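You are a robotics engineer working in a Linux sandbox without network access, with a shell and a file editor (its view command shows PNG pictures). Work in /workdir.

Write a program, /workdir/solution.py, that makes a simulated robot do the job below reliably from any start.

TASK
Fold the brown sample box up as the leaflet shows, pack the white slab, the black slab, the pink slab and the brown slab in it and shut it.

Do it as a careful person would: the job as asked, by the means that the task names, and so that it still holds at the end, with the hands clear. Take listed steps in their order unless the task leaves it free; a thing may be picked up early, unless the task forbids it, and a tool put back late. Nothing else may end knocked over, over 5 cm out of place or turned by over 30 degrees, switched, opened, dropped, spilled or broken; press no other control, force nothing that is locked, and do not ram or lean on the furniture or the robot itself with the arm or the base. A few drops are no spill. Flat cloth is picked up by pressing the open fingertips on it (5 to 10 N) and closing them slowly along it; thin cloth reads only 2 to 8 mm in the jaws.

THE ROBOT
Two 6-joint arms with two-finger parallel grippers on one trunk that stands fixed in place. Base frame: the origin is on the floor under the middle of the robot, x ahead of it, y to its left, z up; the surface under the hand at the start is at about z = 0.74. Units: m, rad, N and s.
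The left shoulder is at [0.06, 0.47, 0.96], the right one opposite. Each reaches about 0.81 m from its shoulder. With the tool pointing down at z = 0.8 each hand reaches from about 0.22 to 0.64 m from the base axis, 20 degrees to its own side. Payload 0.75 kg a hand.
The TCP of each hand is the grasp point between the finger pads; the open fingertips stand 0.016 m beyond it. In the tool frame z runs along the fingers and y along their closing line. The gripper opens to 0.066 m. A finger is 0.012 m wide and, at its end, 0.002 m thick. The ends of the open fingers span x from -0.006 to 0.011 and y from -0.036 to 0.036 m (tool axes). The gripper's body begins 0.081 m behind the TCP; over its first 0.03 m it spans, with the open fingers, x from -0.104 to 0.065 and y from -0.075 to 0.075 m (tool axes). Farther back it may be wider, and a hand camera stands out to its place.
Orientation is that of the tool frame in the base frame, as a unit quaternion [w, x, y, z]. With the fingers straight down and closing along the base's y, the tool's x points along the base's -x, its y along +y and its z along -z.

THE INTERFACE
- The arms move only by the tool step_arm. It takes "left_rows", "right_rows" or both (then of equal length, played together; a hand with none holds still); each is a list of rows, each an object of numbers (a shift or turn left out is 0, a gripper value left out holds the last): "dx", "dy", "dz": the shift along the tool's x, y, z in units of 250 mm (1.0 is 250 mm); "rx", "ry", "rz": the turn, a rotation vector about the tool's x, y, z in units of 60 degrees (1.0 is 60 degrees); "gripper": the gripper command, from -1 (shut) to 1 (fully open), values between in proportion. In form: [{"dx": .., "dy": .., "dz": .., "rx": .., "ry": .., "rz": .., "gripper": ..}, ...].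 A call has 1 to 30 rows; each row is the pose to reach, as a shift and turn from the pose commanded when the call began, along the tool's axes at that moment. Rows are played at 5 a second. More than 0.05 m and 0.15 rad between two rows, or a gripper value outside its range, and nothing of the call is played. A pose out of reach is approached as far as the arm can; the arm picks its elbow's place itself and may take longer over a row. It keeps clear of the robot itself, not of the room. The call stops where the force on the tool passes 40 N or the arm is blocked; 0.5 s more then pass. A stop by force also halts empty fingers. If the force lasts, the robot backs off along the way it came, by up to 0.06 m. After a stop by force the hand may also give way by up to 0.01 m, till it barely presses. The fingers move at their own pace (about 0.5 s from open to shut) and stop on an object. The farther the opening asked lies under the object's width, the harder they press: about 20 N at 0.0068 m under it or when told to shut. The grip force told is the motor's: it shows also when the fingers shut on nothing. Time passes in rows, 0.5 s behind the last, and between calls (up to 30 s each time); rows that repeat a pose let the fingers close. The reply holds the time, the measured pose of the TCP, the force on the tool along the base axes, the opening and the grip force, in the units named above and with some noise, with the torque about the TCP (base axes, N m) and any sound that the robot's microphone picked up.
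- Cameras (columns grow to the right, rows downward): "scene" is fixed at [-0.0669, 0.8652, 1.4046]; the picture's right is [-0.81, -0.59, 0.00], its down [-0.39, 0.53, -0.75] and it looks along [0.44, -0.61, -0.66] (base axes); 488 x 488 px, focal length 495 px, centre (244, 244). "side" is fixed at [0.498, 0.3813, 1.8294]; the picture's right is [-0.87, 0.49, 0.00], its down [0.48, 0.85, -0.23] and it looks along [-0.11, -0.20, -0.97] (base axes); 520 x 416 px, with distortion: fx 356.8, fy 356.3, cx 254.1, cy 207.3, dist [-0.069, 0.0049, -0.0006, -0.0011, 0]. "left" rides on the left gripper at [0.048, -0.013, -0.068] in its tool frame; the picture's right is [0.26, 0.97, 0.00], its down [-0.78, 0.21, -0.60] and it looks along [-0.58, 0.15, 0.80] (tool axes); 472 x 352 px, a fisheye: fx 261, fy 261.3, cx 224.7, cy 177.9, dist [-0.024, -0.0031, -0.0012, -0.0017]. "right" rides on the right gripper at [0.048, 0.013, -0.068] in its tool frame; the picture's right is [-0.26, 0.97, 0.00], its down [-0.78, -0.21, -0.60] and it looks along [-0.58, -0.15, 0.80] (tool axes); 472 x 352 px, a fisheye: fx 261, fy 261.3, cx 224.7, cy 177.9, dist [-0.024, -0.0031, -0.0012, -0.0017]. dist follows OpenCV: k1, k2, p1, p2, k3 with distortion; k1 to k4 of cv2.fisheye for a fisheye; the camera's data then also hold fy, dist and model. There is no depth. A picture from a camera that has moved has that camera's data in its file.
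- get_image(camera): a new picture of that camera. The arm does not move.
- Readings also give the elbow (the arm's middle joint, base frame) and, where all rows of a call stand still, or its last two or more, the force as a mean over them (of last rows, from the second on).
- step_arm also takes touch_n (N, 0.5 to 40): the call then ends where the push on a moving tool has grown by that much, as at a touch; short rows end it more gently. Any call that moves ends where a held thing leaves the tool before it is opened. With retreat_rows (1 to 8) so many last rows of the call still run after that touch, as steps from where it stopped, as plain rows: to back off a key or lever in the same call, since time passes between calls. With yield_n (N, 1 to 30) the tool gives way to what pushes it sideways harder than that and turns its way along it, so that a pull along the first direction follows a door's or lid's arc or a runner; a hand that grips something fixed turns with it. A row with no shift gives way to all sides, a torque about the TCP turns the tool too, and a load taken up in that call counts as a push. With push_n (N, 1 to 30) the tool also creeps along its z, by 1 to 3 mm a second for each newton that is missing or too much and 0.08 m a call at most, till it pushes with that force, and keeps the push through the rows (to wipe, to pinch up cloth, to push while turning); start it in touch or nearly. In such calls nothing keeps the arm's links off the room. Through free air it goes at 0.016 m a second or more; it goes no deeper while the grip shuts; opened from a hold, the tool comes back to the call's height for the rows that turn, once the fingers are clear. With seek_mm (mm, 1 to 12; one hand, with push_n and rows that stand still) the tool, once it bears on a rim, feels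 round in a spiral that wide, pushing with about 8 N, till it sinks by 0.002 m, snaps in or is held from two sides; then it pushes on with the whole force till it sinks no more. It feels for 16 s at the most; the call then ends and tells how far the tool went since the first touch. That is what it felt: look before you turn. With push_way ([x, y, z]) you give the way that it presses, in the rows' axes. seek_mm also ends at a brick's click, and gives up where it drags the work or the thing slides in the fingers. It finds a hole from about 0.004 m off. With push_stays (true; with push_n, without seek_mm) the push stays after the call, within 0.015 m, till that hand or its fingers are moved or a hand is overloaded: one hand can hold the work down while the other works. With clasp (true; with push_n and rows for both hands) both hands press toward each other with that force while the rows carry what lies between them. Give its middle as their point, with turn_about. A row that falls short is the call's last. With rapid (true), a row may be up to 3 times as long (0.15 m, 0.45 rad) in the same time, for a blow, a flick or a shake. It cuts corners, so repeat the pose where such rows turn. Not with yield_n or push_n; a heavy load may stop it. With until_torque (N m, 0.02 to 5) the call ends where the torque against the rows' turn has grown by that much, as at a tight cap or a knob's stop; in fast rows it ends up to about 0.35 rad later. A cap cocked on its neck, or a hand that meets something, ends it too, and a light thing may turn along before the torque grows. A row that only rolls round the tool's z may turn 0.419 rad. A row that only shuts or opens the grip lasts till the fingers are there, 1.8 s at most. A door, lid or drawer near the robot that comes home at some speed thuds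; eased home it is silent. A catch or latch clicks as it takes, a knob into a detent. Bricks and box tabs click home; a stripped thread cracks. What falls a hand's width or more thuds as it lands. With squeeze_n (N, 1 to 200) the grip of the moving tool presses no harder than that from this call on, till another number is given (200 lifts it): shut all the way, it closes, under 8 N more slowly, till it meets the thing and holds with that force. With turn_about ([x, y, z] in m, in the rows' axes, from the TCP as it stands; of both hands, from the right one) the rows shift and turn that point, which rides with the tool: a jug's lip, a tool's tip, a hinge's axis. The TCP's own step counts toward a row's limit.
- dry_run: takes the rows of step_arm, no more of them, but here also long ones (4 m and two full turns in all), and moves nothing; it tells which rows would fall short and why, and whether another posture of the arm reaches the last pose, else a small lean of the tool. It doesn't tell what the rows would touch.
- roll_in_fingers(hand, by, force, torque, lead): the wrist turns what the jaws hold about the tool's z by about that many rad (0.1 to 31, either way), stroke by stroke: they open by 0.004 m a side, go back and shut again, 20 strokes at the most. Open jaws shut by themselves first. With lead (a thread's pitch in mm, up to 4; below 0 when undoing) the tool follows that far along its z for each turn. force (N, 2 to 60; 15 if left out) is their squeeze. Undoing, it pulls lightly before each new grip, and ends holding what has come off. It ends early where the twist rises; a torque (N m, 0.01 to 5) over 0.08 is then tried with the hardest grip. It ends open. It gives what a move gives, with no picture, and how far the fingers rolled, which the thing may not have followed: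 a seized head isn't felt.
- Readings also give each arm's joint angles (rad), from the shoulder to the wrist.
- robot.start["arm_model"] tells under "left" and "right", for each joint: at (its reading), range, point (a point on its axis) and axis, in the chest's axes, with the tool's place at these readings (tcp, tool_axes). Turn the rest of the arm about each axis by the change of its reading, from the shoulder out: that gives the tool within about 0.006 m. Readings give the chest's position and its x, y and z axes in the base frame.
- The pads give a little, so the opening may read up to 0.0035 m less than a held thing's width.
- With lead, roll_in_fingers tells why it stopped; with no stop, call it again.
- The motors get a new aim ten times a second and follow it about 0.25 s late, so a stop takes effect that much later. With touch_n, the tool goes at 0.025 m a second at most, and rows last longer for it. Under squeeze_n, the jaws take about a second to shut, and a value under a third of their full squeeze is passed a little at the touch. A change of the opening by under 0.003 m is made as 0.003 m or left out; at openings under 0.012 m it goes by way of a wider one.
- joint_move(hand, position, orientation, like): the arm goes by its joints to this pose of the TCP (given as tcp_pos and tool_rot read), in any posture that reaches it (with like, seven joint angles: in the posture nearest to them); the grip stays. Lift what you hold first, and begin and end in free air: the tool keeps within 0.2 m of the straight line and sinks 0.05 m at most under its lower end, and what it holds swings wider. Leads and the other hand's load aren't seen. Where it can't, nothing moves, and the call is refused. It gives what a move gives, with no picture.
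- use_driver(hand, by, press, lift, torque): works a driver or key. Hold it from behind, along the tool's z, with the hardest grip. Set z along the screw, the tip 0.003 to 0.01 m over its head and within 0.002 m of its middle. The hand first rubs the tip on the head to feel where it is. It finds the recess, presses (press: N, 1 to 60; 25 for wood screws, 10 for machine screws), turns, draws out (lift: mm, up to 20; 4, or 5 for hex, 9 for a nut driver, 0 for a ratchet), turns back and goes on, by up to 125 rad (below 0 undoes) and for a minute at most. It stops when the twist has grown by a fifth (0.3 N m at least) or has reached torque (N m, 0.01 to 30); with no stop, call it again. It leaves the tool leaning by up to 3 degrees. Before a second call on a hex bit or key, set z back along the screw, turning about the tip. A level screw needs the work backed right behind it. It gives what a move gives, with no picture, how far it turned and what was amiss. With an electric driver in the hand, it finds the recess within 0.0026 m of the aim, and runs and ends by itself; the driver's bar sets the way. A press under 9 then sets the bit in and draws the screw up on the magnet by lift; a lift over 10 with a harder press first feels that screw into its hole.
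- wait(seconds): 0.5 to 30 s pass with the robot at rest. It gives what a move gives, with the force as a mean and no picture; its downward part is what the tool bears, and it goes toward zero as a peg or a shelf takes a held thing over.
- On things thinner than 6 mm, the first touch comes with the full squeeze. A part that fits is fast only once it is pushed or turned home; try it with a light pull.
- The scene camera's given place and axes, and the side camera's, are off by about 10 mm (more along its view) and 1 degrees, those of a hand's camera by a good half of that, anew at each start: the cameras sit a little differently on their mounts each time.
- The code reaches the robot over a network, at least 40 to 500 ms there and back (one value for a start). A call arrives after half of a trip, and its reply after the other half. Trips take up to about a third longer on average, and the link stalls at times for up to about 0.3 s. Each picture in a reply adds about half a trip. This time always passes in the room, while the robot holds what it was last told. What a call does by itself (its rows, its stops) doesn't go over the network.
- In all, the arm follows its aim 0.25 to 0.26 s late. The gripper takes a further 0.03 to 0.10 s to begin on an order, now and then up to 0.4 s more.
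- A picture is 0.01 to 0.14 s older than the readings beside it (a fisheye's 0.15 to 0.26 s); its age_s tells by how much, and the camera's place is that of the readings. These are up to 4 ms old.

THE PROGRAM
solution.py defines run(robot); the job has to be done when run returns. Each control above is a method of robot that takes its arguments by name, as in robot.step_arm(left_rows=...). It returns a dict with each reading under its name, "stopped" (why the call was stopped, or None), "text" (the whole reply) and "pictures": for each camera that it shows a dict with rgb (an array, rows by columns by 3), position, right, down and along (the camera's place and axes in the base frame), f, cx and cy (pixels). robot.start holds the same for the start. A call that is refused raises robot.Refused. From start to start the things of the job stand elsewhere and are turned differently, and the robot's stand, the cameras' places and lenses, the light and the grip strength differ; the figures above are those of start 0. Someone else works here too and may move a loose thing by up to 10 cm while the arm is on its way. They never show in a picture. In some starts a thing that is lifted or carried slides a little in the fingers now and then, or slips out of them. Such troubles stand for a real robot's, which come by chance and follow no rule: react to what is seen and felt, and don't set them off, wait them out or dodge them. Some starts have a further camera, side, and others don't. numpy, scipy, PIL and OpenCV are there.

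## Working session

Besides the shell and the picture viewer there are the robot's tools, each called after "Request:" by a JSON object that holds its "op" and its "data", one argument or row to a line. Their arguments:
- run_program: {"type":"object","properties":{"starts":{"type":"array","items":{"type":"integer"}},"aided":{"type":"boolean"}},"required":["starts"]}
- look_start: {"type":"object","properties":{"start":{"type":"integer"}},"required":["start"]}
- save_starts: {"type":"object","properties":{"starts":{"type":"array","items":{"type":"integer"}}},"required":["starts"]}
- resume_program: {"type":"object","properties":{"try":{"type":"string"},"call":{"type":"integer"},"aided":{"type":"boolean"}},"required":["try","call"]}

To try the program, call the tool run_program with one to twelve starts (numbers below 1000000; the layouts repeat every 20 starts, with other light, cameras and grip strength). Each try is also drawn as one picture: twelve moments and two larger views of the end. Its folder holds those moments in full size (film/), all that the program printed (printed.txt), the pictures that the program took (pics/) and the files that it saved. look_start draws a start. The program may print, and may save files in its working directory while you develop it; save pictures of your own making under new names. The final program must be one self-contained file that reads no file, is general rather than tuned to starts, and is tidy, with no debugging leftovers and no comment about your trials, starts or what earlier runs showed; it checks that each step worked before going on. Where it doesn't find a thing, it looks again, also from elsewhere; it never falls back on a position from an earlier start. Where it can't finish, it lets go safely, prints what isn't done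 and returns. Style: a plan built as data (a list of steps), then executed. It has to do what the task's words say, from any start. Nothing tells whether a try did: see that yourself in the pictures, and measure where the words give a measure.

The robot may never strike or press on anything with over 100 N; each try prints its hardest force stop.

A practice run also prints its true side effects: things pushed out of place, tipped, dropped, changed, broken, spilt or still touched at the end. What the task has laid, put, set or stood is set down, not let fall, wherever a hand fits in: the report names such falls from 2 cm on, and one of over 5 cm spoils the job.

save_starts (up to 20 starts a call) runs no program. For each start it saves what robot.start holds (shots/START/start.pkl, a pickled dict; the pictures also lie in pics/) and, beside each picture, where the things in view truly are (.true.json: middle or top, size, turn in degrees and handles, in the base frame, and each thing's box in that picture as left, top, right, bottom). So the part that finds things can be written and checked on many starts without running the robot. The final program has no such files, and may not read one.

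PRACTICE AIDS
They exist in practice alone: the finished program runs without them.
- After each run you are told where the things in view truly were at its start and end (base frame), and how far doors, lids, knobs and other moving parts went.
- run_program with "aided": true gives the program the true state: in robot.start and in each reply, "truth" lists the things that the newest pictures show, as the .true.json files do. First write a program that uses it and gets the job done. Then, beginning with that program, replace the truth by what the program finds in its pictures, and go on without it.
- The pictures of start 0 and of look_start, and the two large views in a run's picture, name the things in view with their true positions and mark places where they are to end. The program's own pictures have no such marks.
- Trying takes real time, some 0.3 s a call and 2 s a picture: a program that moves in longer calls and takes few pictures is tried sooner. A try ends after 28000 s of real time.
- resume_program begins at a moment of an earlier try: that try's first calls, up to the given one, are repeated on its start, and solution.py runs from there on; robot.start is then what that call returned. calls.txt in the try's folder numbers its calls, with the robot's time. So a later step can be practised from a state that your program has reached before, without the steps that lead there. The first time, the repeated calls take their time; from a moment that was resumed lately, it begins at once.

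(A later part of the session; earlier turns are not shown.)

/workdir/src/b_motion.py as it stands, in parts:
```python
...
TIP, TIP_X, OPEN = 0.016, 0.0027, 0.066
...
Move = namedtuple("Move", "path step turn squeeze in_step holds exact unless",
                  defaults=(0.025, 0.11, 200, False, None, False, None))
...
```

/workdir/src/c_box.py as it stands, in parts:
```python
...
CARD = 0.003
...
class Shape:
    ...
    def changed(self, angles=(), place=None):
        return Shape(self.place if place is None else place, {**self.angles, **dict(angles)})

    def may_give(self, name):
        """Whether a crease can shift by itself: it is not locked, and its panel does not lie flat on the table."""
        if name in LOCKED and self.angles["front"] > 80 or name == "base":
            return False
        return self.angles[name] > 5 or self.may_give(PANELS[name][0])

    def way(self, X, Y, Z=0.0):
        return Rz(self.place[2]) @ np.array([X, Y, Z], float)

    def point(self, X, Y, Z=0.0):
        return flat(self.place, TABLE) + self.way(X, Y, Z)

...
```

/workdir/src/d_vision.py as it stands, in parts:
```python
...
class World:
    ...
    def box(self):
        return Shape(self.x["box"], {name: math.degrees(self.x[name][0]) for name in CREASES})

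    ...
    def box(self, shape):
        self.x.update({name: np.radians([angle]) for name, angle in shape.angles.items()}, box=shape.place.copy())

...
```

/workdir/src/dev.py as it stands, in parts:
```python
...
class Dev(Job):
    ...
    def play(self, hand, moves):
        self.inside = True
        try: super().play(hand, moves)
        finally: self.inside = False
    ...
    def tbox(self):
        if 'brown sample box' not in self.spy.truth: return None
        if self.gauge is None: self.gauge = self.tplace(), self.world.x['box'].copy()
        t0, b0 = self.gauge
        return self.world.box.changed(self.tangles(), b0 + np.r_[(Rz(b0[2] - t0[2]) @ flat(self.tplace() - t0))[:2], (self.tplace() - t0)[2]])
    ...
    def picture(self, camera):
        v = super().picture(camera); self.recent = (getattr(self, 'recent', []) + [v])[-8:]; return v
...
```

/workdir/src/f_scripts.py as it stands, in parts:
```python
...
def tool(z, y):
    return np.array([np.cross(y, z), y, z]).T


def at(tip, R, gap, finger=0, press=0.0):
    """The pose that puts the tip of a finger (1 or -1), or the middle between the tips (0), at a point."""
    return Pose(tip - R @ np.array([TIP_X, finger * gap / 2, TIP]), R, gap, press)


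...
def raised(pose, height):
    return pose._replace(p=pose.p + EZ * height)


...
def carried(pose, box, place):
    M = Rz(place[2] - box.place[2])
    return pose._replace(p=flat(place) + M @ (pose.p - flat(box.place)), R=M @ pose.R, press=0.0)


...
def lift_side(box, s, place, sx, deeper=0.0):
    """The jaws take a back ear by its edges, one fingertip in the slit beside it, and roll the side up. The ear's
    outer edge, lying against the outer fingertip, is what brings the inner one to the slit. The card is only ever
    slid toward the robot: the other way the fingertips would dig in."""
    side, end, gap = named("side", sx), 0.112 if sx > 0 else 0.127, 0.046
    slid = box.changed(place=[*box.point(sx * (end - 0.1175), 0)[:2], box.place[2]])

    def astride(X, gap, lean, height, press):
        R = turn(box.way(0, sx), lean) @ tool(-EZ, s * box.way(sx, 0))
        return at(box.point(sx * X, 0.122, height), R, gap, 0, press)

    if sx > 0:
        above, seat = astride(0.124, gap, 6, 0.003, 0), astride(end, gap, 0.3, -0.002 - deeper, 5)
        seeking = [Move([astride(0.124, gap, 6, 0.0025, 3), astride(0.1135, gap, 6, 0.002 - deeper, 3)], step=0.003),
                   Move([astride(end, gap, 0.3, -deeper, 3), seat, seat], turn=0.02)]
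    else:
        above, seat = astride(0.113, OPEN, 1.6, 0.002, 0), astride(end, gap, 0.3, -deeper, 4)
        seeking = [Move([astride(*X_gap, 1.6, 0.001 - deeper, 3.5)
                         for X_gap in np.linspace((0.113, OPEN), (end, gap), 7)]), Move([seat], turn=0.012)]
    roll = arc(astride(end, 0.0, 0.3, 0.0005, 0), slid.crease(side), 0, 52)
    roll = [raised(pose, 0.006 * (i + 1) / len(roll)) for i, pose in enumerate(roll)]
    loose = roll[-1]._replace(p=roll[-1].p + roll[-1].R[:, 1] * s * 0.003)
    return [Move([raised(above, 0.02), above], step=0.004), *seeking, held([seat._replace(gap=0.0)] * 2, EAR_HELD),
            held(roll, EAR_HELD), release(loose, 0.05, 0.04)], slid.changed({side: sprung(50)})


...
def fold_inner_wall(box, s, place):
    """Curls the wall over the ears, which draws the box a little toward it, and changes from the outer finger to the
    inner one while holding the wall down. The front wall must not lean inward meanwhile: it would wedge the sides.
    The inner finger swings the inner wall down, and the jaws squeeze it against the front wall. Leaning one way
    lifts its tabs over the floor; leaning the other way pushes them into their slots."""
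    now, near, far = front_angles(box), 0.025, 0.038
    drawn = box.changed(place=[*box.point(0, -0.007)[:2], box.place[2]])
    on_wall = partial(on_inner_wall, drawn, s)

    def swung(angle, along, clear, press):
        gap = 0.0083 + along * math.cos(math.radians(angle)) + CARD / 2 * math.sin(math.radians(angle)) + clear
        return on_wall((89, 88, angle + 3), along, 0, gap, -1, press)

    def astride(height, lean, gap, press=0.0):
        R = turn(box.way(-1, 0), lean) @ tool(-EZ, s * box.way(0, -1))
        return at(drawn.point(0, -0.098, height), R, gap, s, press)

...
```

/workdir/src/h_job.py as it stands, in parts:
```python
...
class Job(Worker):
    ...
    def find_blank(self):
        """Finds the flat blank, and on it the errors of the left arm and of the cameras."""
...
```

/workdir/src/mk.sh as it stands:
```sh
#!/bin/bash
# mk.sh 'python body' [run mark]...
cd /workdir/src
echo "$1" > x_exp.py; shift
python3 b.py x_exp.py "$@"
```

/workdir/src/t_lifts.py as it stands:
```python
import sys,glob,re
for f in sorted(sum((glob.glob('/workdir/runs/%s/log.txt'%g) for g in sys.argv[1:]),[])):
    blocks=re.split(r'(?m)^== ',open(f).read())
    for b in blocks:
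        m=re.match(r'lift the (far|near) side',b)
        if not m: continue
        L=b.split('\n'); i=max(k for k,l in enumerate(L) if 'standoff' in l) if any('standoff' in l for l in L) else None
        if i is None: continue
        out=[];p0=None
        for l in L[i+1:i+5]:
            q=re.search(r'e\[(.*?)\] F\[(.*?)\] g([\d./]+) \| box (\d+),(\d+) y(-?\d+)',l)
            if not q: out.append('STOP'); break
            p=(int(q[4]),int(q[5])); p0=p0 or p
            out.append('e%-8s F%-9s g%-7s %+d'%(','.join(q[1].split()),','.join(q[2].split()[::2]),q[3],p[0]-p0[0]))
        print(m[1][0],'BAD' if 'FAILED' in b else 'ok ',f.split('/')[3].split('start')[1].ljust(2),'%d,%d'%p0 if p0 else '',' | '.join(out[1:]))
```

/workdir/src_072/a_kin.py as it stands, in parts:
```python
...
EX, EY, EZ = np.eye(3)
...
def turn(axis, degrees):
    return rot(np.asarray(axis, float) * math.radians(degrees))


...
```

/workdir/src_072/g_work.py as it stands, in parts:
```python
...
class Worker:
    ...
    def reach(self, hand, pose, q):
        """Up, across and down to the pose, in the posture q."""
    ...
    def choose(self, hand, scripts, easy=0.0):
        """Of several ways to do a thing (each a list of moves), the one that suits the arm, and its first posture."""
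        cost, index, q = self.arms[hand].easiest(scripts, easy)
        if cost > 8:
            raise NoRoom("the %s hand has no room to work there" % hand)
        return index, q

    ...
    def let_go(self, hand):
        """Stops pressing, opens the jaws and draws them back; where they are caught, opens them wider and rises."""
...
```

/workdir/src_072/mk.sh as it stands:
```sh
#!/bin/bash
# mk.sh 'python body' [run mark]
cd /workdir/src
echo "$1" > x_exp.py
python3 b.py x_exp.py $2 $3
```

Request:
{"op": "run_program", "data": {
  "starts": [5,10,15,16,6,14],
  "aided": true
}}

```text
start 5: the program ran to its end; ended at 248 s after 187 calls; force stops 0; side effects: none; picture: runs/078_start5/film.png
truly, at the start (base frame, m): brown sample box middle [0.466, 0.305, 0.741], turned 33.0 degrees; white slab middle [0.469, -0.196, 0.759], turned 67.0 degrees; brown sample box inside top [0.465, 0.307, 0.743], turned 33.0 degrees; black slab middle [0.507, -0.115, 0.759], turned 62.0 degrees; pink slab middle [0.374, -0.152, 0.759], turned 64.0 degrees; brown slab middle [0.412, -0.07, 0.759], turned 69.0 degrees; sample job board middle [0.441, -0.134, 0.744], turned 65.0 degrees; brown sample box left side middle [0.368, 0.242, 0.741], turned to 0.0 degrees (shut 90.0, open 0.0); brown sample box left front ear middle [0.434, 0.139, 0.741], turned to -0.0 degrees (shut 90.0, open 0.0); brown sample box left back ear middle [0.302, 0.344, 0.741], turned to 0.0 degrees (shut 90.0, open 0.0); brown sample box front wall middle [0.532, 0.202, 0.741], turned to -0.0 degrees (shut 90.0, open 0.0); brown sample box wall top middle [0.548, 0.178, 0.741], turned to -0.0 degrees (shut 90.0, open 0.0); brown sample box back wall middle [0.4, 0.408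, 0.741], turned to -0.0 degrees (shut 90.0, open 0.0); brown sample box inner wall middle [0.563, 0.154, 0.741], turned to 0.0 degrees (shut 90.0, open 0.0); brown sample box right side middle [0.565, 0.369, 0.741], turned to 0.0 degrees (shut 90.0, open 0.0); brown sample box right front ear middle [0.631, 0.266, 0.741], turned to -0.0 degrees (shut 90.0, open 0.0)
truly, at the end (base frame, m): brown sample box middle [0.423, 0.324, 0.742], turned 28.0 degrees; white slab middle [0.469, -0.196, 0.759], turned 67.0 degrees; brown sample box inside top [0.423, 0.326, 0.743], turned 28.0 degrees; black slab middle [0.507, -0.115, 0.759], turned 62.0 degrees; pink slab middle [0.374, -0.152, 0.759], turned 64.0 degrees; brown slab middle [0.412, -0.07, 0.759], turned 69.0 degrees; brown sample box front wall middle [0.481, 0.216, 0.742], turned to 0.4 degrees (shut 90.0, open 0.0); brown sample box wall top middle [0.495, 0.191, 0.742], turned to -0.0 degrees (shut 90.0, open 0.0); brown sample box right front ear middle [0.583, 0.271, 0.751], turned to -0.0 degrees (shut 90.0, open 0.0); brown sample box inner wall middle [0.508, 0.166, 0.742], turned to -0.0 degrees (shut 90.0, open 0.0); brown sample box right side middle [0.525, 0.379, 0.751], turned to 21.4 degrees (shut 90.0, open 0.0); brown sample box left front ear middle [0.378, 0.161, 0.742], turned to 0.5 degrees (shut 90.0, open 0.0); brown sample box left side middle [0.32, 0.269, 0.742], turned to 1.3 degrees (shut 90.0, open 0.0); box leaflet middle [0.761, 0.214, 0.873], turned -83.0 degrees; brown sample box back wall middle [0.366, 0.432, 0.741], turned to -0.0 degrees (shut 90.0, open 0.0); brown sample box right back ear middle [0.467, 0.486, 0.751], turned to 1.3 degrees (shut 90.0, open 0.0)
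truly, parts that move: brown sample box left side turns from 90 (shut) to 0 (open) degrees: 0 at the start, 0 to 1.7 on the way, 1.3 at the end; brown sample box left front ear turns from 90 (shut) to 0 (open) degrees: -0 at the start, -0 to 0.5 on the way, 0.5 at the end; brown sample box left back ear turns from 90 (shut) to 0 (open) degrees: 0 at the start, 0 to 0.1 on the way, 0.1 at the end; brown sample box front wall turns from 90 (shut) to 0 (open) degrees: -0 at the start, -0 to 0.5 on the way, 0.4 at the end; brown sample box wall top turns from 90 (shut) to 0 (open) degrees: -0 at the start, -0 to -0 on the way, -0 at the end; brown sample box back wall turns from 90 (shut) to 0 (open) degrees: -0 at the start, -0.9 to 0.4 on the way, -0 at the end; brown sample box inner wall turns from 90 (shut) to 0 (open) degrees: 0 at the start, 0 to 0 on the way, -0 at the end; brown sample box right side turns from 90 (shut) to 0 (open) degrees: 0 at the start, 0 to 49.4 on the way, 21.4 at the end
Trouble at 'lift the near side': @99 the left hand has no room to work there
Trouble at 'lift the near side': @128 the left hand has no room to work there
Trouble at 'lift the near side': @157 the left hand has no room to work there
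Trouble at 'lift the near side': @186 the left hand has no room to work there
STOPPED could not lift the near side
187 calls 302 s

start 10: the program ran to its end; ended at 166 s after 105 calls; force stops 0; side effects: none; picture: runs/078_start10/film.png
truly, at the start (base frame, m): brown sample box middle [0.408, 0.19, 0.741], turned -11.0 degrees; white slab middle [0.507, -0.178, 0.759], turned 114.0 degrees; brown sample box inside top [0.408, 0.192, 0.743], turned -11.0 degrees; black slab middle [0.473, -0.094, 0.759], turned 109.0 degrees; pink slab middle [0.409, -0.217, 0.759], turned 111.0 degrees; brown slab middle [0.376, -0.134, 0.759], turned 116.0 degrees; brown sample box front wall middle [0.384, 0.07, 0.741], turned to -0.0 degrees (shut 90.0, open 0.0); brown sample box left front ear middle [0.269, 0.093, 0.741], turned to -0.0 degrees (shut 90.0, open 0.0); brown sample box wall top middle [0.378, 0.042, 0.741], turned to -0.0 degrees (shut 90.0, open 0.0); brown sample box left side middle [0.293, 0.213, 0.741], turned to 0.0 degrees (shut 90.0, open 0.0); brown sample box inner wall middle [0.373, 0.014, 0.741], turned to -0.0 degrees (shut 90.0, open 0.0); brown sample box right front ear middle [0.499, 0.047, 0.741], turned to -0.0 degrees (shut 90.0, open 0.0); brown sample box right side middle [0.523, 0.167, 0.741], turned to 0.0 degrees (shut 90.0, open 0.0); brown sample box back wall middle [0.432, 0.31, 0.741], turned to -0.0 degrees (shut 90.0, open 0.0); brown sample box left back ear middle [0.317, 0.333, 0.741], turned to 0.0 degrees (shut 90.0, open 0.0); sample job board middle [0.442, -0.156, 0.744], turned 112.0 degrees
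truly, at the end (base frame, m): brown sample box middle [0.414, 0.332, 0.742], turned -8.0 degrees; white slab middle [0.507, -0.178, 0.759], turned 114.0 degrees; brown sample box inside top [0.414, 0.333, 0.743], turned -8.0 degrees; black slab middle [0.473, -0.094, 0.759], turned 109.0 degrees; pink slab middle [0.409, -0.217, 0.759], turned 111.0 degrees; brown slab middle [0.376, -0.134, 0.759], turned 116.0 degrees; brown sample box right front ear middle [0.511, 0.194, 0.751], turned to -0.0 degrees (shut 90.0, open 0.0); brown sample box right side middle [0.528, 0.315, 0.751], turned to 21.0 degrees (shut 90.0, open 0.0); brown sample box front wall middle [0.397, 0.21, 0.742], turned to 0.3 degrees (shut 90.0, open 0.0); brown sample box wall top middle [0.393, 0.182, 0.742], turned to 0.0 degrees (shut 90.0, open 0.0); brown sample box inner wall middle [0.389, 0.154, 0.742], turned to 0.0 degrees (shut 90.0, open 0.0); brown sample box right back ear middle [0.545, 0.436, 0.751], turned to 1.1 degrees (shut 90.0, open 0.0); brown sample box left front ear middle [0.282, 0.226, 0.751], turned to 0.1 degrees (shut 90.0, open 0.0); brown sample box left side middle [0.299, 0.348, 0.751], turned to 21.3 degrees (shut 90.0, open 0.0); brown sample box back wall middle [0.431, 0.453, 0.742], turned to -0.1 degrees (shut 90.0, open 0.0); brown sample box left back ear middle [0.317, 0.468, 0.751], turned to 1.0 degrees (shut 90.0, open 0.0)
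truly, parts that move: brown sample box front wall turns from 90 (shut) to 0 (open) degrees: -0 at the start, -0 to 0.3 on the way, 0.3 at the end; brown sample box left front ear turns from 90 (shut) to 0 (open) degrees: -0 at the start, -0 to 0.1 on the way, 0.1 at the end; brown sample box wall top turns from 90 (shut) to 0 (open) degrees: -0 at the start, -0 to -0 on the way, 0 at the end; brown sample box left side turns from 90 (shut) to 0 (open) degrees: 0 at the start, 0 to 50.4 on the way, 21.3 at the end; brown sample box inner wall turns from 90 (shut) to 0 (open) degrees: -0 at the start, -0 to -0 on the way, 0 at the end; brown sample box right front ear turns from 90 (shut) to 0 (open) degrees: -0 at the start, -0 to -0 on the way, -0 at the end; brown sample box right side turns from 90 (shut) to 0 (open) degrees: 0 at the start, 0 to 49.7 on the way, 21 at the end; brown sample box back wall turns from 90 (shut) to 0 (open) degrees: -0 at the start, -0.2 to 0.7 on the way, -0.1 at the end
DONE 105 calls 196 s

start 15: the program ran to its end; ended at 207 s after 157 calls; force stops 0; side effects: none; picture: runs/078_start15/film.png
truly, at the start (base frame, m): brown sample box middle [0.339, 0.214, 0.741], turned 31.0 degrees; white slab middle [0.448, -0.189, 0.759], turned -6.0 degrees; brown sample box inside top [0.338, 0.215, 0.743], turned 31.0 degrees; black slab middle [0.537, -0.202, 0.759], turned -11.0 degrees; pink slab middle [0.463, -0.085, 0.759], turned -9.0 degrees; brown slab middle [0.552, -0.098, 0.759], turned -4.0 degrees; brown sample box front wall middle [0.403, 0.11, 0.741], turned to -0.0 degrees (shut 90.0, open 0.0); brown sample box left side middle [0.239, 0.153, 0.741], turned to 0.0 degrees (shut 90.0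, open 0.0); brown sample box left front ear middle [0.303, 0.049, 0.741], turned to -0.0 degrees (shut 90.0, open 0.0); brown sample box wall top middle [0.418, 0.085, 0.741], turned to -0.0 degrees (shut 90.0, open 0.0); brown sample box inner wall middle [0.433, 0.061, 0.741], turned to 0.0 degrees (shut 90.0, open 0.0); sample job board middle [0.5, -0.144, 0.744], turned -8.0 degrees; brown sample box right side middle [0.439, 0.275, 0.741], turned to -0.0 degrees (shut 90.0, open 0.0); brown sample box right front ear middle [0.503, 0.17, 0.741], turned to -0.0 degrees (shut 90.0, open 0.0); brown sample box back wall middle [0.276, 0.318, 0.741], turned to -0.0 degrees (shut 90.0, open 0.0); brown sample box left back ear middle [0.176, 0.257, 0.741], turned to 0.0 degrees (shut 90.0, open 0.0)
truly, at the end (base frame, m): brown sample box middle [0.436, 0.33, 0.742], turned 21.0 degrees; white slab middle [0.448, -0.189, 0.759], turned -6.0 degrees; brown sample box inside top [0.436, 0.332, 0.743], turned 21.0 degrees; black slab middle [0.537, -0.202, 0.759], turned -11.0 degrees; pink slab middle [0.463, -0.085, 0.759], turned -9.0 degrees; brown slab middle [0.552, -0.098, 0.759], turned -4.0 degrees; brown sample box front wall middle [0.481, 0.217, 0.742], turned to 0.0 degrees (shut 90.0, open 0.0); brown sample box right front ear middle [0.589, 0.258, 0.75], turned to -0.2 degrees (shut 90.0, open 0.0); brown sample box wall top middle [0.491, 0.19, 0.742], turned to 0.0 degrees (shut 90.0, open 0.0); brown sample box inner wall middle [0.502, 0.163, 0.742], turned to 0.1 degrees (shut 90.0, open 0.0); brown sample box right side middle [0.544, 0.372, 0.75], turned to 19.9 degrees (shut 90.0, open 0.0); brown sample box left front ear middle [0.372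, 0.174, 0.742], turned to 0.3 degrees (shut 90.0, open 0.0); box leaflet middle [0.747, 0.251, 0.873], turned -106.0 degrees; brown sample box left side middle [0.327, 0.288, 0.742], turned to 1.0 degrees (shut 90.0, open 0.0); brown sample box back wall middle [0.392, 0.444, 0.741], turned to -0.0 degrees (shut 90.0, open 0.0); brown sample box right back ear middle [0.5, 0.486, 0.751], turned to 0.8 degrees (shut 90.0, open 0.0)
truly, parts that move: brown sample box front wall turns from 90 (shut) to 0 (open) degrees: -0 at the start, -0 to 0.1 on the way, 0 at the end; brown sample box left side turns from 90 (shut) to 0 (open) degrees: 0 at the start, 0 to 1.7 on the way, 1 at the end; brown sample box left front ear turns from 90 (shut) to 0 (open) degrees: -0 at the start, -0 to 0.4 on the way, 0.3 at the end; brown sample box wall top turns from 90 (shut) to 0 (open) degrees: -0 at the start, -0 to -0 on the way, 0 at the end; brown sample box inner wall turns from 90 (shut) to 0 (open) degrees: 0 at the start, 0 to 0.1 on the way, 0.1 at the end; brown sample box right side turns from 90 (shut) to 0 (open) degrees: -0 at the start, -0 to 49.1 on the way, 19.9 at the end; brown sample box right front ear turns from 90 (shut) to 0 (open) degrees: -0 at the start, -0.2 to -0 on the way, -0.2 at the end; brown sample box back wall turns from 90 (shut) to 0 (open) degrees: -0 at the start, -0 to 0.7 on the way, -0 at the end
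Trouble at 'lift the near side': @69 the left hand has no room to work there
Trouble at 'lift the near side': @98 the left hand has no room to work there
Trouble at 'lift the near side': @127 the left hand has no room to work there
Trouble at 'lift the near side': @156 the left hand has no room to work there
STOPPED could not lift the near side
157 calls 253 s

start 16: the program ran to its end; ended at 198 s after 119 calls; force stops 0; side effects: none; picture: runs/078_start16/film.png
truly, at the start (base frame, m): brown sample box middle [0.405, 0.224, 0.741], turned 20.0 degrees; white slab middle [0.435, -0.237, 0.759], turned 48.0 degrees; brown sample box inside top [0.405, 0.225, 0.743], turned 20.0 degrees; black slab middle [0.497, -0.172, 0.759], turned 43.0 degrees; pink slab middle [0.359, -0.164, 0.759], turned 45.0 degrees; brown slab middle [0.421, -0.099, 0.759], turned 50.0 degrees; sample job board middle [0.428, -0.168, 0.744], turned 46.0 degrees; brown sample box left front ear middle [0.336, 0.069, 0.741], turned to -0.0 degrees (shut 90.0, open 0.0); brown sample box left side middle [0.295, 0.184, 0.741], turned to 0.0 degrees (shut 90.0, open 0.0); brown sample box front wall middle [0.446, 0.109, 0.741], turned to -0.0 degrees (shut 90.0, open 0.0); brown sample box wall top middle [0.456, 0.081, 0.741], turned to -0.0 degrees (shut 90.0, open 0.0); brown sample box inner wall middle [0.466, 0.055, 0.741], turned to 0.0 degrees (shut 90.0, open 0.0); brown sample box left back ear middle [0.254, 0.299, 0.741], turned to 0.0 degrees (shut 90.0, open 0.0); brown sample box back wall middle [0.364, 0.339, 0.741], turned to -0.0 degrees (shut 90.0, open 0.0); brown sample box right front ear middle [0.557, 0.148, 0.741], turned to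 -0.0 degrees (shut 90.0, open 0.0); brown sample box right side middle [0.515, 0.263, 0.741], turned to 0.0 degrees (shut 90.0, open 0.0)
truly, at the end (base frame, m): brown sample box middle [0.432, 0.308, 0.742], turned 19.0 degrees; white slab middle [0.435, -0.237, 0.759], turned 48.0 degrees; brown sample box inside top [0.432, 0.31, 0.743], turned 19.0 degrees; black slab middle [0.497, -0.172, 0.759], turned 43.0 degrees; pink slab middle [0.359, -0.164, 0.759], turned 45.0 degrees; brown slab middle [0.421, -0.099, 0.759], turned 50.0 degrees; brown sample box right front ear middle [0.581, 0.23, 0.752], turned to 1.2 degrees (shut 90.0, open 0.0); brown sample box front wall middle [0.472, 0.193, 0.742], turned to 0.1 degrees (shut 90.0, open 0.0); brown sample box wall top middle [0.481, 0.165, 0.742], turned to 0.0 degrees (shut 90.0, open 0.0); brown sample box right side middle [0.541, 0.346, 0.751], turned to 21.9 degrees (shut 90.0, open 0.0); brown sample box inner wall middle [0.491, 0.139, 0.742], turned to -0.0 degrees (shut 90.0, open 0.0); box leaflet middle [0.711, 0.16, 0.873], turned -84.0 degrees; brown sample box left front ear middle [0.363, 0.155, 0.751], turned to 0.3 degrees (shut 90.0, open 0.0); brown sample box left side middle [0.323, 0.271, 0.751], turned to 20.8 degrees (shut 90.0, open 0.0); brown sample box right back ear middle [0.501, 0.461, 0.751], turned to 1.0 degrees (shut 90.0, open 0.0); brown sample box back wall middle [0.392, 0.424, 0.742], turned to -0.0 degrees (shut 90.0, open 0.0)
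truly, parts that move: brown sample box left front ear turns from 90 (shut) to 0 (open) degrees: -0 at the start, -0 to 0.4 on the way, 0.3 at the end; brown sample box left side turns from 90 (shut) to 0 (open) degrees: 0 at the start, 0 to 50 on the way, 20.8 at the end; brown sample box front wall turns from 90 (shut) to 0 (open) degrees: -0 at the start, -0 to 0.4 on the way, 0.1 at the end; brown sample box wall top turns from 90 (shut) to 0 (open) degrees: -0 at the start, -0 to -0 on the way, 0 at the end; brown sample box inner wall turns from 90 (shut) to 0 (open) degrees: 0 at the start, 0 to 0 on the way, -0 at the end; brown sample box left back ear turns from 90 (shut) to 0 (open) degrees: 0 at the start, -0.1 to 1 on the way, 1 at the end; brown sample box back wall turns from 90 (shut) to 0 (open) degrees: -0 at the start, -0.3 to 0.7 on the way, -0 at the end; brown sample box right front ear turns from 90 (shut) to 0 (open) degrees: -0 at the start, -0 to 1.2 on the way, 1.2 at the end
Trouble at 'lift the near side': @70 the left hand has no room to work there
DONE 119 calls 228 s

start 6: the program ran to its end; ended at 203 s after 157 calls; force stops 0; side effects: none; picture: runs/078_start6/film.png
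truly, at the start (base frame, m): brown sample box middle [0.363, 0.173, 0.741], turned 17.0 degrees; white slab middle [0.341, -0.235, 0.759], turned 2.0 degrees; brown sample box inside top [0.362, 0.175, 0.743], turned 17.0 degrees; black slab middle [0.431, -0.235, 0.759], turned -3.0 degrees; pink slab middle [0.341, -0.13, 0.759], turned -1.0 degrees; brown slab middle [0.431, -0.13, 0.759], turned 4.0 degrees; sample job board middle [0.386, -0.183, 0.744], turned 0.0 degrees; brown sample box left side middle [0.251, 0.139, 0.741], turned to 0.0 degrees (shut 90.0, open 0.0); brown sample box inner wall middle [0.415, 0.001, 0.741], turned to 0.0 degrees (shut 90.0, open 0.0); brown sample box left front ear middle [0.287, 0.022, 0.741], turned to -0.0 degrees (shut 90.0, open 0.0); brown sample box wall top middle [0.407, 0.029, 0.741], turned to -0.0 degrees (shut 90.0, open 0.0); brown sample box front wall middle [0.398, 0.056, 0.741], turned to -0.0 degrees (shut 90.0, open 0.0); brown sample box left back ear middle [0.215, 0.255, 0.741], turned to 0.0 degrees (shut 90.0, open 0.0); brown sample box back wall middle [0.327, 0.29, 0.741], turned to -0.0 degrees (shut 90.0, open 0.0); brown sample box right side middle [0.475, 0.208, 0.741], turned to -0.0 degrees (shut 90.0, open 0.0); brown sample box right front ear middle [0.51, 0.09, 0.741], turned to -0.0 degrees (shut 90.0, open 0.0)
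truly, at the end (base frame, m): brown sample box middle [0.414, 0.318, 0.742], turned 21.0 degrees; white slab middle [0.341, -0.235, 0.759], turned 2.0 degrees; brown sample box inside top [0.414, 0.319, 0.743], turned 21.0 degrees; black slab middle [0.431, -0.235, 0.759], turned -3.0 degrees; pink slab middle [0.341, -0.13, 0.759], turned -1.0 degrees; brown slab middle [0.431, -0.13, 0.759], turned 4.0 degrees; brown sample box front wall middle [0.458, 0.203, 0.742], turned to 0.0 degrees (shut 90.0, open 0.0); brown sample box right front ear middle [0.566, 0.244, 0.75], turned to -0.0 degrees (shut 90.0, open 0.0); brown sample box wall top middle [0.468, 0.176, 0.742], turned to 0.0 degrees (shut 90.0, open 0.0); brown sample box inner wall middle [0.478, 0.15, 0.742], turned to 0.0 degrees (shut 90.0, open 0.0); brown sample box right side middle [0.522, 0.358, 0.75], turned to 20.5 degrees (shut 90.0, open 0.0); brown sample box left front ear middle [0.348, 0.162, 0.742], turned to 0.7 degrees (shut 90.0, open 0.0); brown sample box left side middle [0.305, 0.276, 0.742], turned to 1.1 degrees (shut 90.0, open 0.0); box leaflet middle [0.751, 0.208, 0.873], turned -86.0 degrees; brown sample box back wall middle [0.371, 0.432, 0.741], turned to -0.0 degrees (shut 90.0, open 0.0); brown sample box right back ear middle [0.479, 0.472, 0.751], turned to 1.0 degrees (shut 90.0, open 0.0)
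truly, parts that move: brown sample box left side turns from 90 (shut) to 0 (open) degrees: 0 at the start, 0 to 1.5 on the way, 1.1 at the end; brown sample box inner wall turns from 90 (shut) to 0 (open) degrees: 0 at the start, 0 to 0 on the way, 0 at the end; brown sample box left front ear turns from 90 (shut) to 0 (open) degrees: -0 at the start, -0 to 0.9 on the way, 0.7 at the end; brown sample box wall top turns from 90 (shut) to 0 (open) degrees: -0 at the start, -0 to -0 on the way, 0 at the end; brown sample box front wall turns from 90 (shut) to 0 (open) degrees: -0 at the start, -0 to 0.8 on the way, 0 at the end; brown sample box left back ear turns from 90 (shut) to 0 (open) degrees: 0 at the start, 0 to 0 on the way, 0 at the end; brown sample box back wall turns from 90 (shut) to 0 (open) degrees: -0 at the start, -1 to 0.1 on the way, -0 at the end; brown sample box right side turns from 90 (shut) to 0 (open) degrees: -0 at the start, -0 to 49.2 on the way, 20.5 at the end
Trouble at 'lift the near side': @69 the left hand has no room to work there
Trouble at 'lift the near side': @98 the left hand has no room to work there
Trouble at 'lift the near side': @127 the left hand has no room to work there
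Trouble at 'lift the near side': @156 the left hand has no room to work there
STOPPED could not lift the near side
157 calls 249 s

start 14: the program ran to its end; ended at 232 s after 148 calls; force stops 0; side effects: none; picture: runs/078_start14/film.png
truly, at the start (base frame, m): brown sample box middle [0.361, 0.11, 0.741], turned -11.0 degrees; white slab middle [0.476, -0.19, 0.759], turned -114.0 degrees; brown sample box inside top [0.362, 0.111, 0.743], turned -11.0 degrees; black slab middle [0.436, -0.271, 0.759], turned -119.0 degrees; pink slab middle [0.57, -0.236, 0.759], turned -117.0 degrees; brown slab middle [0.531, -0.317, 0.759], turned -112.0 degrees; brown sample box front wall middle [0.339, -0.01, 0.741], turned to -0.0 degrees (shut 90.0, open 0.0); brown sample box wall top middle [0.333, -0.039, 0.741], turned to -0.0 degrees (shut 90.0, open 0.0); brown sample box inner wall middle [0.328, -0.067, 0.741], turned to 0.0 degrees (shut 90.0, open 0.0); brown sample box right front ear middle [0.453, -0.033, 0.741], turned to -0.0 degrees (shut 90.0, open 0.0); brown sample box left front ear middle [0.224, 0.011, 0.741], turned to -0.0 degrees (shut 90.0, open 0.0); brown sample box right side middle [0.477, 0.088, 0.741], turned to 0.0 degrees (shut 90.0, open 0.0); brown sample box left side middle [0.246, 0.132, 0.741], turned to 0.0 degrees (shut 90.0, open 0.0); sample job board middle [0.503, -0.254, 0.744], turned -116.0 degrees; brown sample box back wall middle [0.384, 0.23, 0.741], turned to -0.0 degrees (shut 90.0, open 0.0); brown sample box right back ear middle [0.499, 0.207, 0.741], turned to 0.0 degrees (shut 90.0, open 0.0)
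truly, at the end (base frame, m): brown sample box middle [0.39, 0.299, 0.742], turned -6.0 degrees; white slab middle [0.476, -0.19, 0.759], turned -114.0 degrees; brown sample box inside top [0.391, 0.3, 0.743], turned -6.0 degrees; black slab middle [0.436, -0.271, 0.759], turned -119.0 degrees; pink slab middle [0.57, -0.236, 0.759], turned -117.0 degrees; brown slab middle [0.531, -0.317, 0.759], turned -112.0 degrees; brown sample box right front ear middle [0.492, 0.164, 0.75], turned to -0.1 degrees (shut 90.0, open 0.0); brown sample box right side middle [0.505, 0.286, 0.75], turned to 20.2 degrees (shut 90.0, open 0.0); brown sample box front wall middle [0.377, 0.177, 0.742], turned to 0.1 degrees (shut 90.0, open 0.0); brown sample box wall top middle [0.374, 0.148, 0.742], turned to 0.0 degrees (shut 90.0, open 0.0); brown sample box inner wall middle [0.37, 0.12, 0.742], turned to 0.0 degrees (shut 90.0, open 0.0); brown sample box right back ear middle [0.518, 0.407, 0.751], turned to 0.8 degrees (shut 90.0, open 0.0); brown sample box left front ear middle [0.262, 0.19, 0.751], turned to 0.6 degrees (shut 90.0, open 0.0); brown sample box left side middle [0.276, 0.312, 0.751], turned to 20.5 degrees (shut 90.0, open 0.0); brown sample box back wall middle [0.404, 0.42, 0.742], turned to -0.1 degrees (shut 90.0, open 0.0); brown sample box left back ear middle [0.289, 0.432, 0.751], turned to 1.2 degrees (shut 90.0, open 0.0)
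truly, parts that move: brown sample box front wall turns from 90 (shut) to 0 (open) degrees: -0 at the start, -0 to 0.1 on the way, 0.1 at the end; brown sample box wall top turns from 90 (shut) to 0 (open) degrees: -0 at the start, -0 to -0 on the way, 0 at the end; brown sample box inner wall turns from 90 (shut) to 0 (open) degrees: 0 at the start, 0 to 0 on the way, 0 at the end; brown sample box right front ear turns from 90 (shut) to 0 (open) degrees: -0 at the start, -0.1 to -0 on the way, -0.1 at the end; brown sample box left front ear turns from 90 (shut) to 0 (open) degrees: -0 at the start, -0 to 0.6 on the way, 0.6 at the end; brown sample box right side turns from 90 (shut) to 0 (open) degrees: 0 at the start, 0 to 49.1 on the way, 20.2 at the end; brown sample box left side turns from 90 (shut) to 0 (open) degrees: 0 at the start, 0 to 50.1 on the way, 20.5 at the end; brown sample box back wall turns from 90 (shut) to 0 (open) degrees: -0 at the start, -0.1 to 0.8 on the way, -0.1 at the end
Trouble at 'lift the near side': @99 the left hand has no room to work there
DONE 148 calls 278 s
```

```bash
cd /workdir; python3 src/t_lifts.py '078_start*' | sort | sed 's/  */ /g'
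```

```text
f ok 10 392,268 e3,0,2 F20,-3 g46.2 +0 | e3,0,2 F2,16 g45.5 -1 | e3,0,2 F6,16 g44.4/31 -1
f ok 14 362,206 e1,1,-2 F16,-4 g46.2 -2 | e1,0,1 F7,14 g45.5 -5 | e1,0,1 F1,13 g44.2/29 -4
f ok 15 339,214 e2,2,0 F13,-4 g46.2 +0 | e1,1,1 F4,16 g46.0 -2 | e1,1,1 F4,18 g44.3/32 -2
f ok 16 405,224 e3,2,1 F13,-3 g46.2 +0 | e2,2,2 F5,18 g45.5 -2 | e3,2,3 F4,16 g44.4/33 -2
f ok 5 414,315 e1,2,0 F14,-6 g46.1 -1 | e2,1,2 F5,17 g46.1 -2 | e2,2,2 F6,19 g44.3/33 -2
f ok 6 363,173 e1,2,-1 F15,-5 g46.0 -2 | e2,2,1 F7,18 g45.5 -3 | e0,1,1 F1,18 g44.2/33 -4
n BAD 14 345,207 e-3,-5,-1 F-10,11 g65.3 +29 | e1,0,0 F-2,-8 g66.0 +31 | STOP
n BAD 15 320,196 e-3,-3,-1 F-14,11 g65.9 +82 | e0,0,-1 F-1,-9 g65.9 +83 | STOP
n BAD 15 403,289 e-3,-5,-1 F-10,12 g65.7 +18 | e0,0,0 F-1,-8 g65.9 +19 | STOP
n BAD 15 422,315 e-3,-4,-1 F-14,14 g65.5 +12 | e0,0,0 F-2,-8 g65.9 +14 | STOP
n BAD 15 436,329 e-1,-2,-1 F8,-1 g65.9 +0 | e0,-1,0 F-3,-8 g65.9 +0 | STOP
n BAD 16 400,219 e-1,0,0 F4,-2 g65.9 +26 | e0,0,-1 F0,-9 g65.9 +26 | STOP
n BAD 5 410,311 e-4,-4,0 F-14,13 g65.5 +11 | e-1,0,-2 F-2,-9 g65.9 +12 | STOP
n BAD 5 422,322 e-1,-3,0 F-13,12 g65.9 +0 | e0,0,-1 F-2,-9 g65.9 +1 | STOP
n BAD 5 423,323 e-1,-2,0 F-10,11 g65.9 +0 | e1,1,-2 F-2,-8 g65.9 +0 | STOP
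n BAD 5 423,323 e-2,-2,0 F-12,14 g65.9 +0 | e0,0,-1 F-1,-9 g65.9 +0 | STOP
n BAD 6 358,170 e-1,-3,-1 F-13,10 g65.8 +32 | e0,0,-1 F-3,-8 g66.0 +32 | STOP
n BAD 6 390,242 e-3,-4,-1 F-9,8 g66.0 +11 | e1,1,-1 F-2,-8 g66.0 +12 | STOP
n BAD 6 402,272 e-2,-4,-2 F-9,10 g65.5 +15 | e0,0,-1 F-3,-8 g66.0 +16 | STOP
n BAD 6 418,311 e0,-2,-1 F-4,8 g66.0 -3 | e0,1,-1 F-2,-9 g66.0 -4 | STOP
n ok 10 422,328 e-1,-1,-1 F10,-6 g46.2 -8 | e-1,-1,0 F-11,10 g45.9 -8 | e0,-1,0 F-10,8 g44.4/31 -7
n ok 14 394,299 e3,0,1 F10,-5 g45.5 -5 | e2,0,1 F-8,16 g45.8 -6 | e1,0,1 F-5,18 g44.4/28 -6
n ok 16 442,312 e2,-1,1 F7,-4 g45.9 -5 | e0,0,1 F-8,16 g46.2 -7 | e0,0,1 F-10,15 g44.4/32 -7
```

```bash
cd /workdir/src
/workdir/e.sh <<'E'
sub('f_scripts.py','0.112 if sx > 0 else 0.127, 0.046','0.109 if sx > 0 else 0.127, 0.046')
sub('f_scripts.py','astride(0.1135, gap, 6, 0.002 - deeper, 3)','astride(0.111, gap, 6, 0.002 - deeper, 3)')
sub('f_scripts.py','''slid = box.changed(place=[*box.point(sx * (end - 0.1175), 0)[:2], box.place[2]])''','''slid = box.shifted(sx * (end - 0.1175), 0)''')
sub('f_scripts.py','''drawn = box.changed(place=[*box.point(0, -0.007)[:2], box.place[2]])''','''drawn = box.shifted(0, -0.007)''')
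sub('c_box.py','''    def may_give(''','''    def shifted(self, X, Y):
        return self.changed(place=[*self.point(X, Y)[:2], self.place[2]])

    def may_give(''')
E
cat > x_drag.txt <<'E'
def run(robot):
    W = Dev(robot); W.find_blank(); W.tbox(); k = 0
    for press, step, lean, Y, gap in ((5, .012, 0, .03, OPEN), (12, .012, 0, .03, OPEN), (12, .004, 0, .03, OPEN), (20, .012, 0, .03, OPEN), (12, .012, 20, .03, OPEN), (12, .012, -20, .03, OPEN), (12, .012, 0, .08, OPEN)):
        for d in ((.04, .07, -.25), (-.04, -.07, .25)):
            W.picture('scene'); box = W.world.box = W.tbox(); place = box.place + d
            def script(s):
                pose = at(box.point(0, Y, CARD), turn(box.way(0, 1), lean) @ tool(-EZ, s * box.way(0, 1)), gap)
                there = carried(pose, box, place)
                return [Move([raised(pose, 0.03), pose, pose._replace(press=press)], step=0.006), Move([there._replace(press=press)], step=step, turn=step * 4), Move([there, raised(there, 0.03)])]
            try:
                i, q = W.choose('left', [script(1), script(-1)]); moves = script(1 - 2 * i)
                W.reach('left', moves[0].path[0], q); W.body.play('left', moves[0]); W.body.play('left', moves[1]); F = W.arms['left'].force; W.body.play('left', moves[2])
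            except Failed as e: print('failed', str(e)[:60]); W.let_go('left'); continue
            W.picture('scene'); print(press, step, lean, Y, d[0], ((W.tbox().place - box.place) / d).round(2).tolist(), np.round(F))
E
./mk.sh "$(cat x_drag.txt)"
```

```text
(no output)
```

Request:
{"op": "run_program", "data": {
  "starts": [6,5],
  "aided": true
}}

```text
start 6: the program ran to its end; ended at 166 s after 132 calls; force stops 0; side effects: none; picture: runs/079_start6/film.png
truly, at the start (base frame, m): brown sample box middle [0.363, 0.173, 0.741], turned 17.0 degrees; white slab middle [0.341, -0.235, 0.759], turned 2.0 degrees; brown sample box inside top [0.362, 0.175, 0.743], turned 17.0 degrees; black slab middle [0.431, -0.235, 0.759], turned -3.0 degrees; pink slab middle [0.341, -0.13, 0.759], turned -1.0 degrees; brown slab middle [0.431, -0.13, 0.759], turned 4.0 degrees; sample job board middle [0.386, -0.183, 0.744], turned 0.0 degrees; brown sample box left side middle [0.251, 0.139, 0.741], turned to 0.0 degrees (shut 90.0, open 0.0); brown sample box inner wall middle [0.415, 0.001, 0.741], turned to 0.0 degrees (shut 90.0, open 0.0); brown sample box left front ear middle [0.287, 0.022, 0.741], turned to -0.0 degrees (shut 90.0, open 0.0); brown sample box wall top middle [0.407, 0.029, 0.741], turned to -0.0 degrees (shut 90.0, open 0.0); brown sample box front wall middle [0.398, 0.056, 0.741], turned to -0.0 degrees (shut 90.0, open 0.0); brown sample box left back ear middle [0.215, 0.255, 0.741], turned to 0.0 degrees (shut 90.0, open 0.0); brown sample box back wall middle [0.327, 0.29, 0.741], turned to -0.0 degrees (shut 90.0, open 0.0); brown sample box right side middle [0.475, 0.208, 0.741], turned to -0.0 degrees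 (shut 90.0, open 0.0); brown sample box right front ear middle [0.51, 0.09, 0.741], turned to -0.0 degrees (shut 90.0, open 0.0)
truly, at the end (base frame, m): brown sample box middle [0.428, 0.163, 0.742], turned 20.0 degrees; white slab middle [0.341, -0.239, 0.759], turned 3.0 degrees; brown sample box inside top [0.427, 0.164, 0.743], turned 20.0 degrees; black slab middle [0.431, -0.238, 0.759], turned -2.0 degrees; pink slab middle [0.34, -0.134, 0.759], turned 0.0 degrees; brown slab middle [0.43, -0.133, 0.759], turned 5.0 degrees; brown sample box back wall middle [0.385, 0.278, 0.741], turned to -0.0 degrees (shut 90.0, open 0.0); brown sample box left side middle [0.318, 0.122, 0.742], turned to 0.1 degrees (shut 90.0, open 0.0); brown sample box left back ear middle [0.276, 0.237, 0.742], turned to 0.1 degrees (shut 90.0, open 0.0); brown sample box right side middle [0.538, 0.203, 0.742], turned to 0.1 degrees (shut 90.0, open 0.0); brown sample box right back ear middle [0.495, 0.318, 0.742], turned to 0.1 degrees (shut 90.0, open 0.0); brown sample box lid middle [0.345, 0.387, 0.741], turned to -0.0 degrees (shut 90.0, open 0.0); brown sample box front wall middle [0.47, 0.048, 0.742], turned to 0.0 degrees (shut 90.0, open 0.0); brown sample box left lid wing middle [0.243, 0.354, 0.742], turned to 0.0 degrees (shut 90.0, open 0.0); brown sample box left front ear middle [0.36, 0.007, 0.742], turned to 0.1 degrees (shut 90.0, open 0.0); brown sample box wall top middle [0.48, 0.021, 0.742], turned to 0.0 degrees (shut 90.0, open 0.0)
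truly, parts that move: brown sample box left side turns from 90 (shut) to 0 (open) degrees: 0 at the start, 0 to 0.1 on the way, 0.1 at the end; brown sample box inner wall turns from 90 (shut) to 0 (open) degrees: 0 at the start, 0 to 0 on the way, 0 at the end; brown sample box left front ear turns from 90 (shut) to 0 (open) degrees: -0 at the start, -0 to 0.1 on the way, 0.1 at the end; brown sample box wall top turns from 90 (shut) to 0 (open) degrees: -0 at the start, -0 to -0 on the way, 0 at the end; brown sample box front wall turns from 90 (shut) to 0 (open) degrees: -0 at the start, -0 to 0.2 on the way, 0 at the end; brown sample box left back ear turns from 90 (shut) to 0 (open) degrees: 0 at the start, 0 to 0.1 on the way, 0.1 at the end; brown sample box back wall turns from 90 (shut) to 0 (open) degrees: -0 at the start, -0 to -0 on the way, -0 at the end; brown sample box right side turns from 90 (shut) to 0 (open) degrees: -0 at the start, -0 to 0.1 on the way, 0.1 at the end
5 0.012 0 0.03 0.04 [0.31, 0.3, -0.07] [-11.   2.   8.]
5 0.012 0 0.03 -0.04 [0.6, 0.69, -0.07] [-2. 13. 13.]
12 0.012 0 0.03 0.04 [0.75, 0.7, -0.07] [-2. -2.  3.]
12 0.012 0 0.03 -0.04 [0.6, 0.74, 0.07] [-3. 23. 23.]
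12 0.004 0 0.03 0.04 [0.84, 0.8, -0.07] [ 1. -5.  5.]
12 0.004 0 0.03 -0.04 [0.64, 0.78, 0.21] [-4. 22. 22.]
20 0.012 0 0.03 0.04 [0.92, 0.8, -0.0] [ 1. -8. 14.]
20 0.012 0 0.03 -0.04 [0.59, 0.79, 0.21] [-3. 20. 28.]
12 0.012 20 0.03 0.04 [1.05, 0.74, 0.28] [-16.  -1.  20.]
12 0.012 20 0.03 -0.04 [0.65, 0.74, 0.07] [15.  1. 10.]
12 0.012 -20 0.03 0.04 [1.16, 0.89, 0.14] [  4. -10.   7.]
12 0.012 -20 0.03 -0.04 [0.82, 0.84, 0.14] [-1. 16. 21.]
12 0.012 0 0.08 0.04 [1.14, 0.86, 0.21] [-14.  -2.  19.]
12 0.012 0 0.08 -0.04 [0.65, 0.62, 0.0] [-2.  2.  4.]

start 5: the program ran to its end; ended at 185 s after 132 calls; force stops 1, the hardest at 40 N; side effects: none; picture: runs/079_start5/film.png
truly, at the start (base frame, m): brown sample box middle [0.466, 0.305, 0.741], turned 33.0 degrees; white slab middle [0.469, -0.196, 0.759], turned 67.0 degrees; brown sample box inside top [0.465, 0.307, 0.743], turned 33.0 degrees; black slab middle [0.507, -0.115, 0.759], turned 62.0 degrees; pink slab middle [0.374, -0.152, 0.759], turned 64.0 degrees; brown slab middle [0.412, -0.07, 0.759], turned 69.0 degrees; sample job board middle [0.441, -0.134, 0.744], turned 65.0 degrees; brown sample box left side middle [0.368, 0.242, 0.741], turned to 0.0 degrees (shut 90.0, open 0.0); brown sample box left front ear middle [0.434, 0.139, 0.741], turned to -0.0 degrees (shut 90.0, open 0.0); brown sample box left back ear middle [0.302, 0.344, 0.741], turned to 0.0 degrees (shut 90.0, open 0.0); brown sample box front wall middle [0.532, 0.202, 0.741], turned to -0.0 degrees (shut 90.0, open 0.0); brown sample box wall top middle [0.548, 0.178, 0.741], turned to -0.0 degrees (shut 90.0, open 0.0); brown sample box back wall middle [0.4, 0.408, 0.741], turned to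 -0.0 degrees (shut 90.0, open 0.0); brown sample box inner wall middle [0.563, 0.154, 0.741], turned to 0.0 degrees (shut 90.0, open 0.0); brown sample box right side middle [0.565, 0.369, 0.741], turned to 0.0 degrees (shut 90.0, open 0.0); brown sample box right front ear middle [0.631, 0.266, 0.741], turned to -0.0 degrees (shut 90.0, open 0.0)
truly, at the end (base frame, m): brown sample box middle [0.496, 0.245, 0.742], turned -5.0 degrees; white slab middle [0.469, -0.196, 0.759], turned 67.0 degrees; brown sample box inside top [0.496, 0.247, 0.743], turned -5.0 degrees; black slab middle [0.507, -0.115, 0.759], turned 62.0 degrees; pink slab middle [0.374, -0.152, 0.759], turned 64.0 degrees; brown slab middle [0.412, -0.07, 0.759], turned 69.0 degrees; brown sample box back wall middle [0.506, 0.367, 0.742], turned to 0.0 degrees (shut 90.0, open 0.0); brown sample box left back ear middle [0.39, 0.377, 0.742], turned to 0.0 degrees (shut 90.0, open 0.0); brown sample box left side middle [0.379, 0.256, 0.742], turned to 0.1 degrees (shut 90.0, open 0.0); brown sample box right back ear middle [0.623, 0.356, 0.742], turned to 0.5 degrees (shut 90.0, open 0.0); brown sample box right side middle [0.612, 0.235, 0.742], turned to 0.1 degrees (shut 90.0, open 0.0); brown sample box lid middle [0.516, 0.484, 0.741], turned to -0.0 degrees (shut 90.0, open 0.0); brown sample box front wall middle [0.485, 0.123, 0.742], turned to 0.0 degrees (shut 90.0, open 0.0); brown sample box left lid wing middle [0.41, 0.496, 0.742], turned to 0.1 degrees (shut 90.0, open 0.0); brown sample box right lid wing middle [0.623, 0.478, 0.742], turned to 0.1 degrees (shut 90.0, open 0.0); brown sample box wall top middle [0.482, 0.095, 0.742], turned to 0.0 degrees (shut 90.0, open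 0.0)
truly, parts that move: brown sample box left side turns from 90 (shut) to 0 (open) degrees: 0 at the start, 0 to 0.1 on the way, 0.1 at the end; brown sample box left front ear turns from 90 (shut) to 0 (open) degrees: -0 at the start, -0 to -0 on the way, 0 at the end; brown sample box left back ear turns from 90 (shut) to 0 (open) degrees: 0 at the start, 0 to 0 on the way, 0 at the end; brown sample box front wall turns from 90 (shut) to 0 (open) degrees: -0 at the start, -0 to 0.3 on the way, 0 at the end; brown sample box wall top turns from 90 (shut) to 0 (open) degrees: -0 at the start, -0 to -0 on the way, 0 at the end; brown sample box back wall turns from 90 (shut) to 0 (open) degrees: -0 at the start, -0 to 0.1 on the way, 0 at the end; brown sample box inner wall turns from 90 (shut) to 0 (open) degrees: 0 at the start, 0 to 0 on the way, -0 at the end; brown sample box right side turns from 90 (shut) to 0 (open) degrees: 0 at the start, 0 to 0.1 on the way, 0.1 at the end
5 0.012 0 0.03 0.04 [0.58, 0.69, 0.84] [-15.  -1.  10.]
5 0.012 0 0.03 -0.04 [0.6, 0.66, -0.14] [13. -2. -1.]
12 0.012 0 0.03 0.04 [1.03, 0.77, 0.42] [-17.  -4.  20.]
12 0.012 0 0.03 -0.04 [0.78, 0.84, -0.07] [12.  1.  5.]
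12 0.004 0 0.03 0.04 [1.1, 0.84, 0.42] [-19.  -2.  26.]
12 0.004 0 0.03 -0.04 [0.85, 0.84, 0.07] [14. -0.  3.]
failed stopped in row 5 (left hand): the force on the tool passed i
20 0.012 0 0.03 -0.04 [0.88, 0.86, 0.07] [11.  4. 16.]
12 0.012 20 0.03 0.04 [1.08, 0.68, 0.28] [-20.  -3.  20.]
12 0.012 20 0.03 -0.04 [0.73, 0.76, -0.07] [15.  0.  6.]
12 0.012 -20 0.03 0.04 [1.18, 0.78, 0.21] [-17.  -5.  23.]
12 0.012 -20 0.03 -0.04 [0.75, 0.74, 0.14] [-6. 14. 20.]
12 0.012 0 0.08 0.04 [1.18, 0.76, 0.49] [-19.  -5.  21.]
12 0.012 0 0.08 -0.04 [1.13, 0.88, 0.14] [15. -1.  6.]
```

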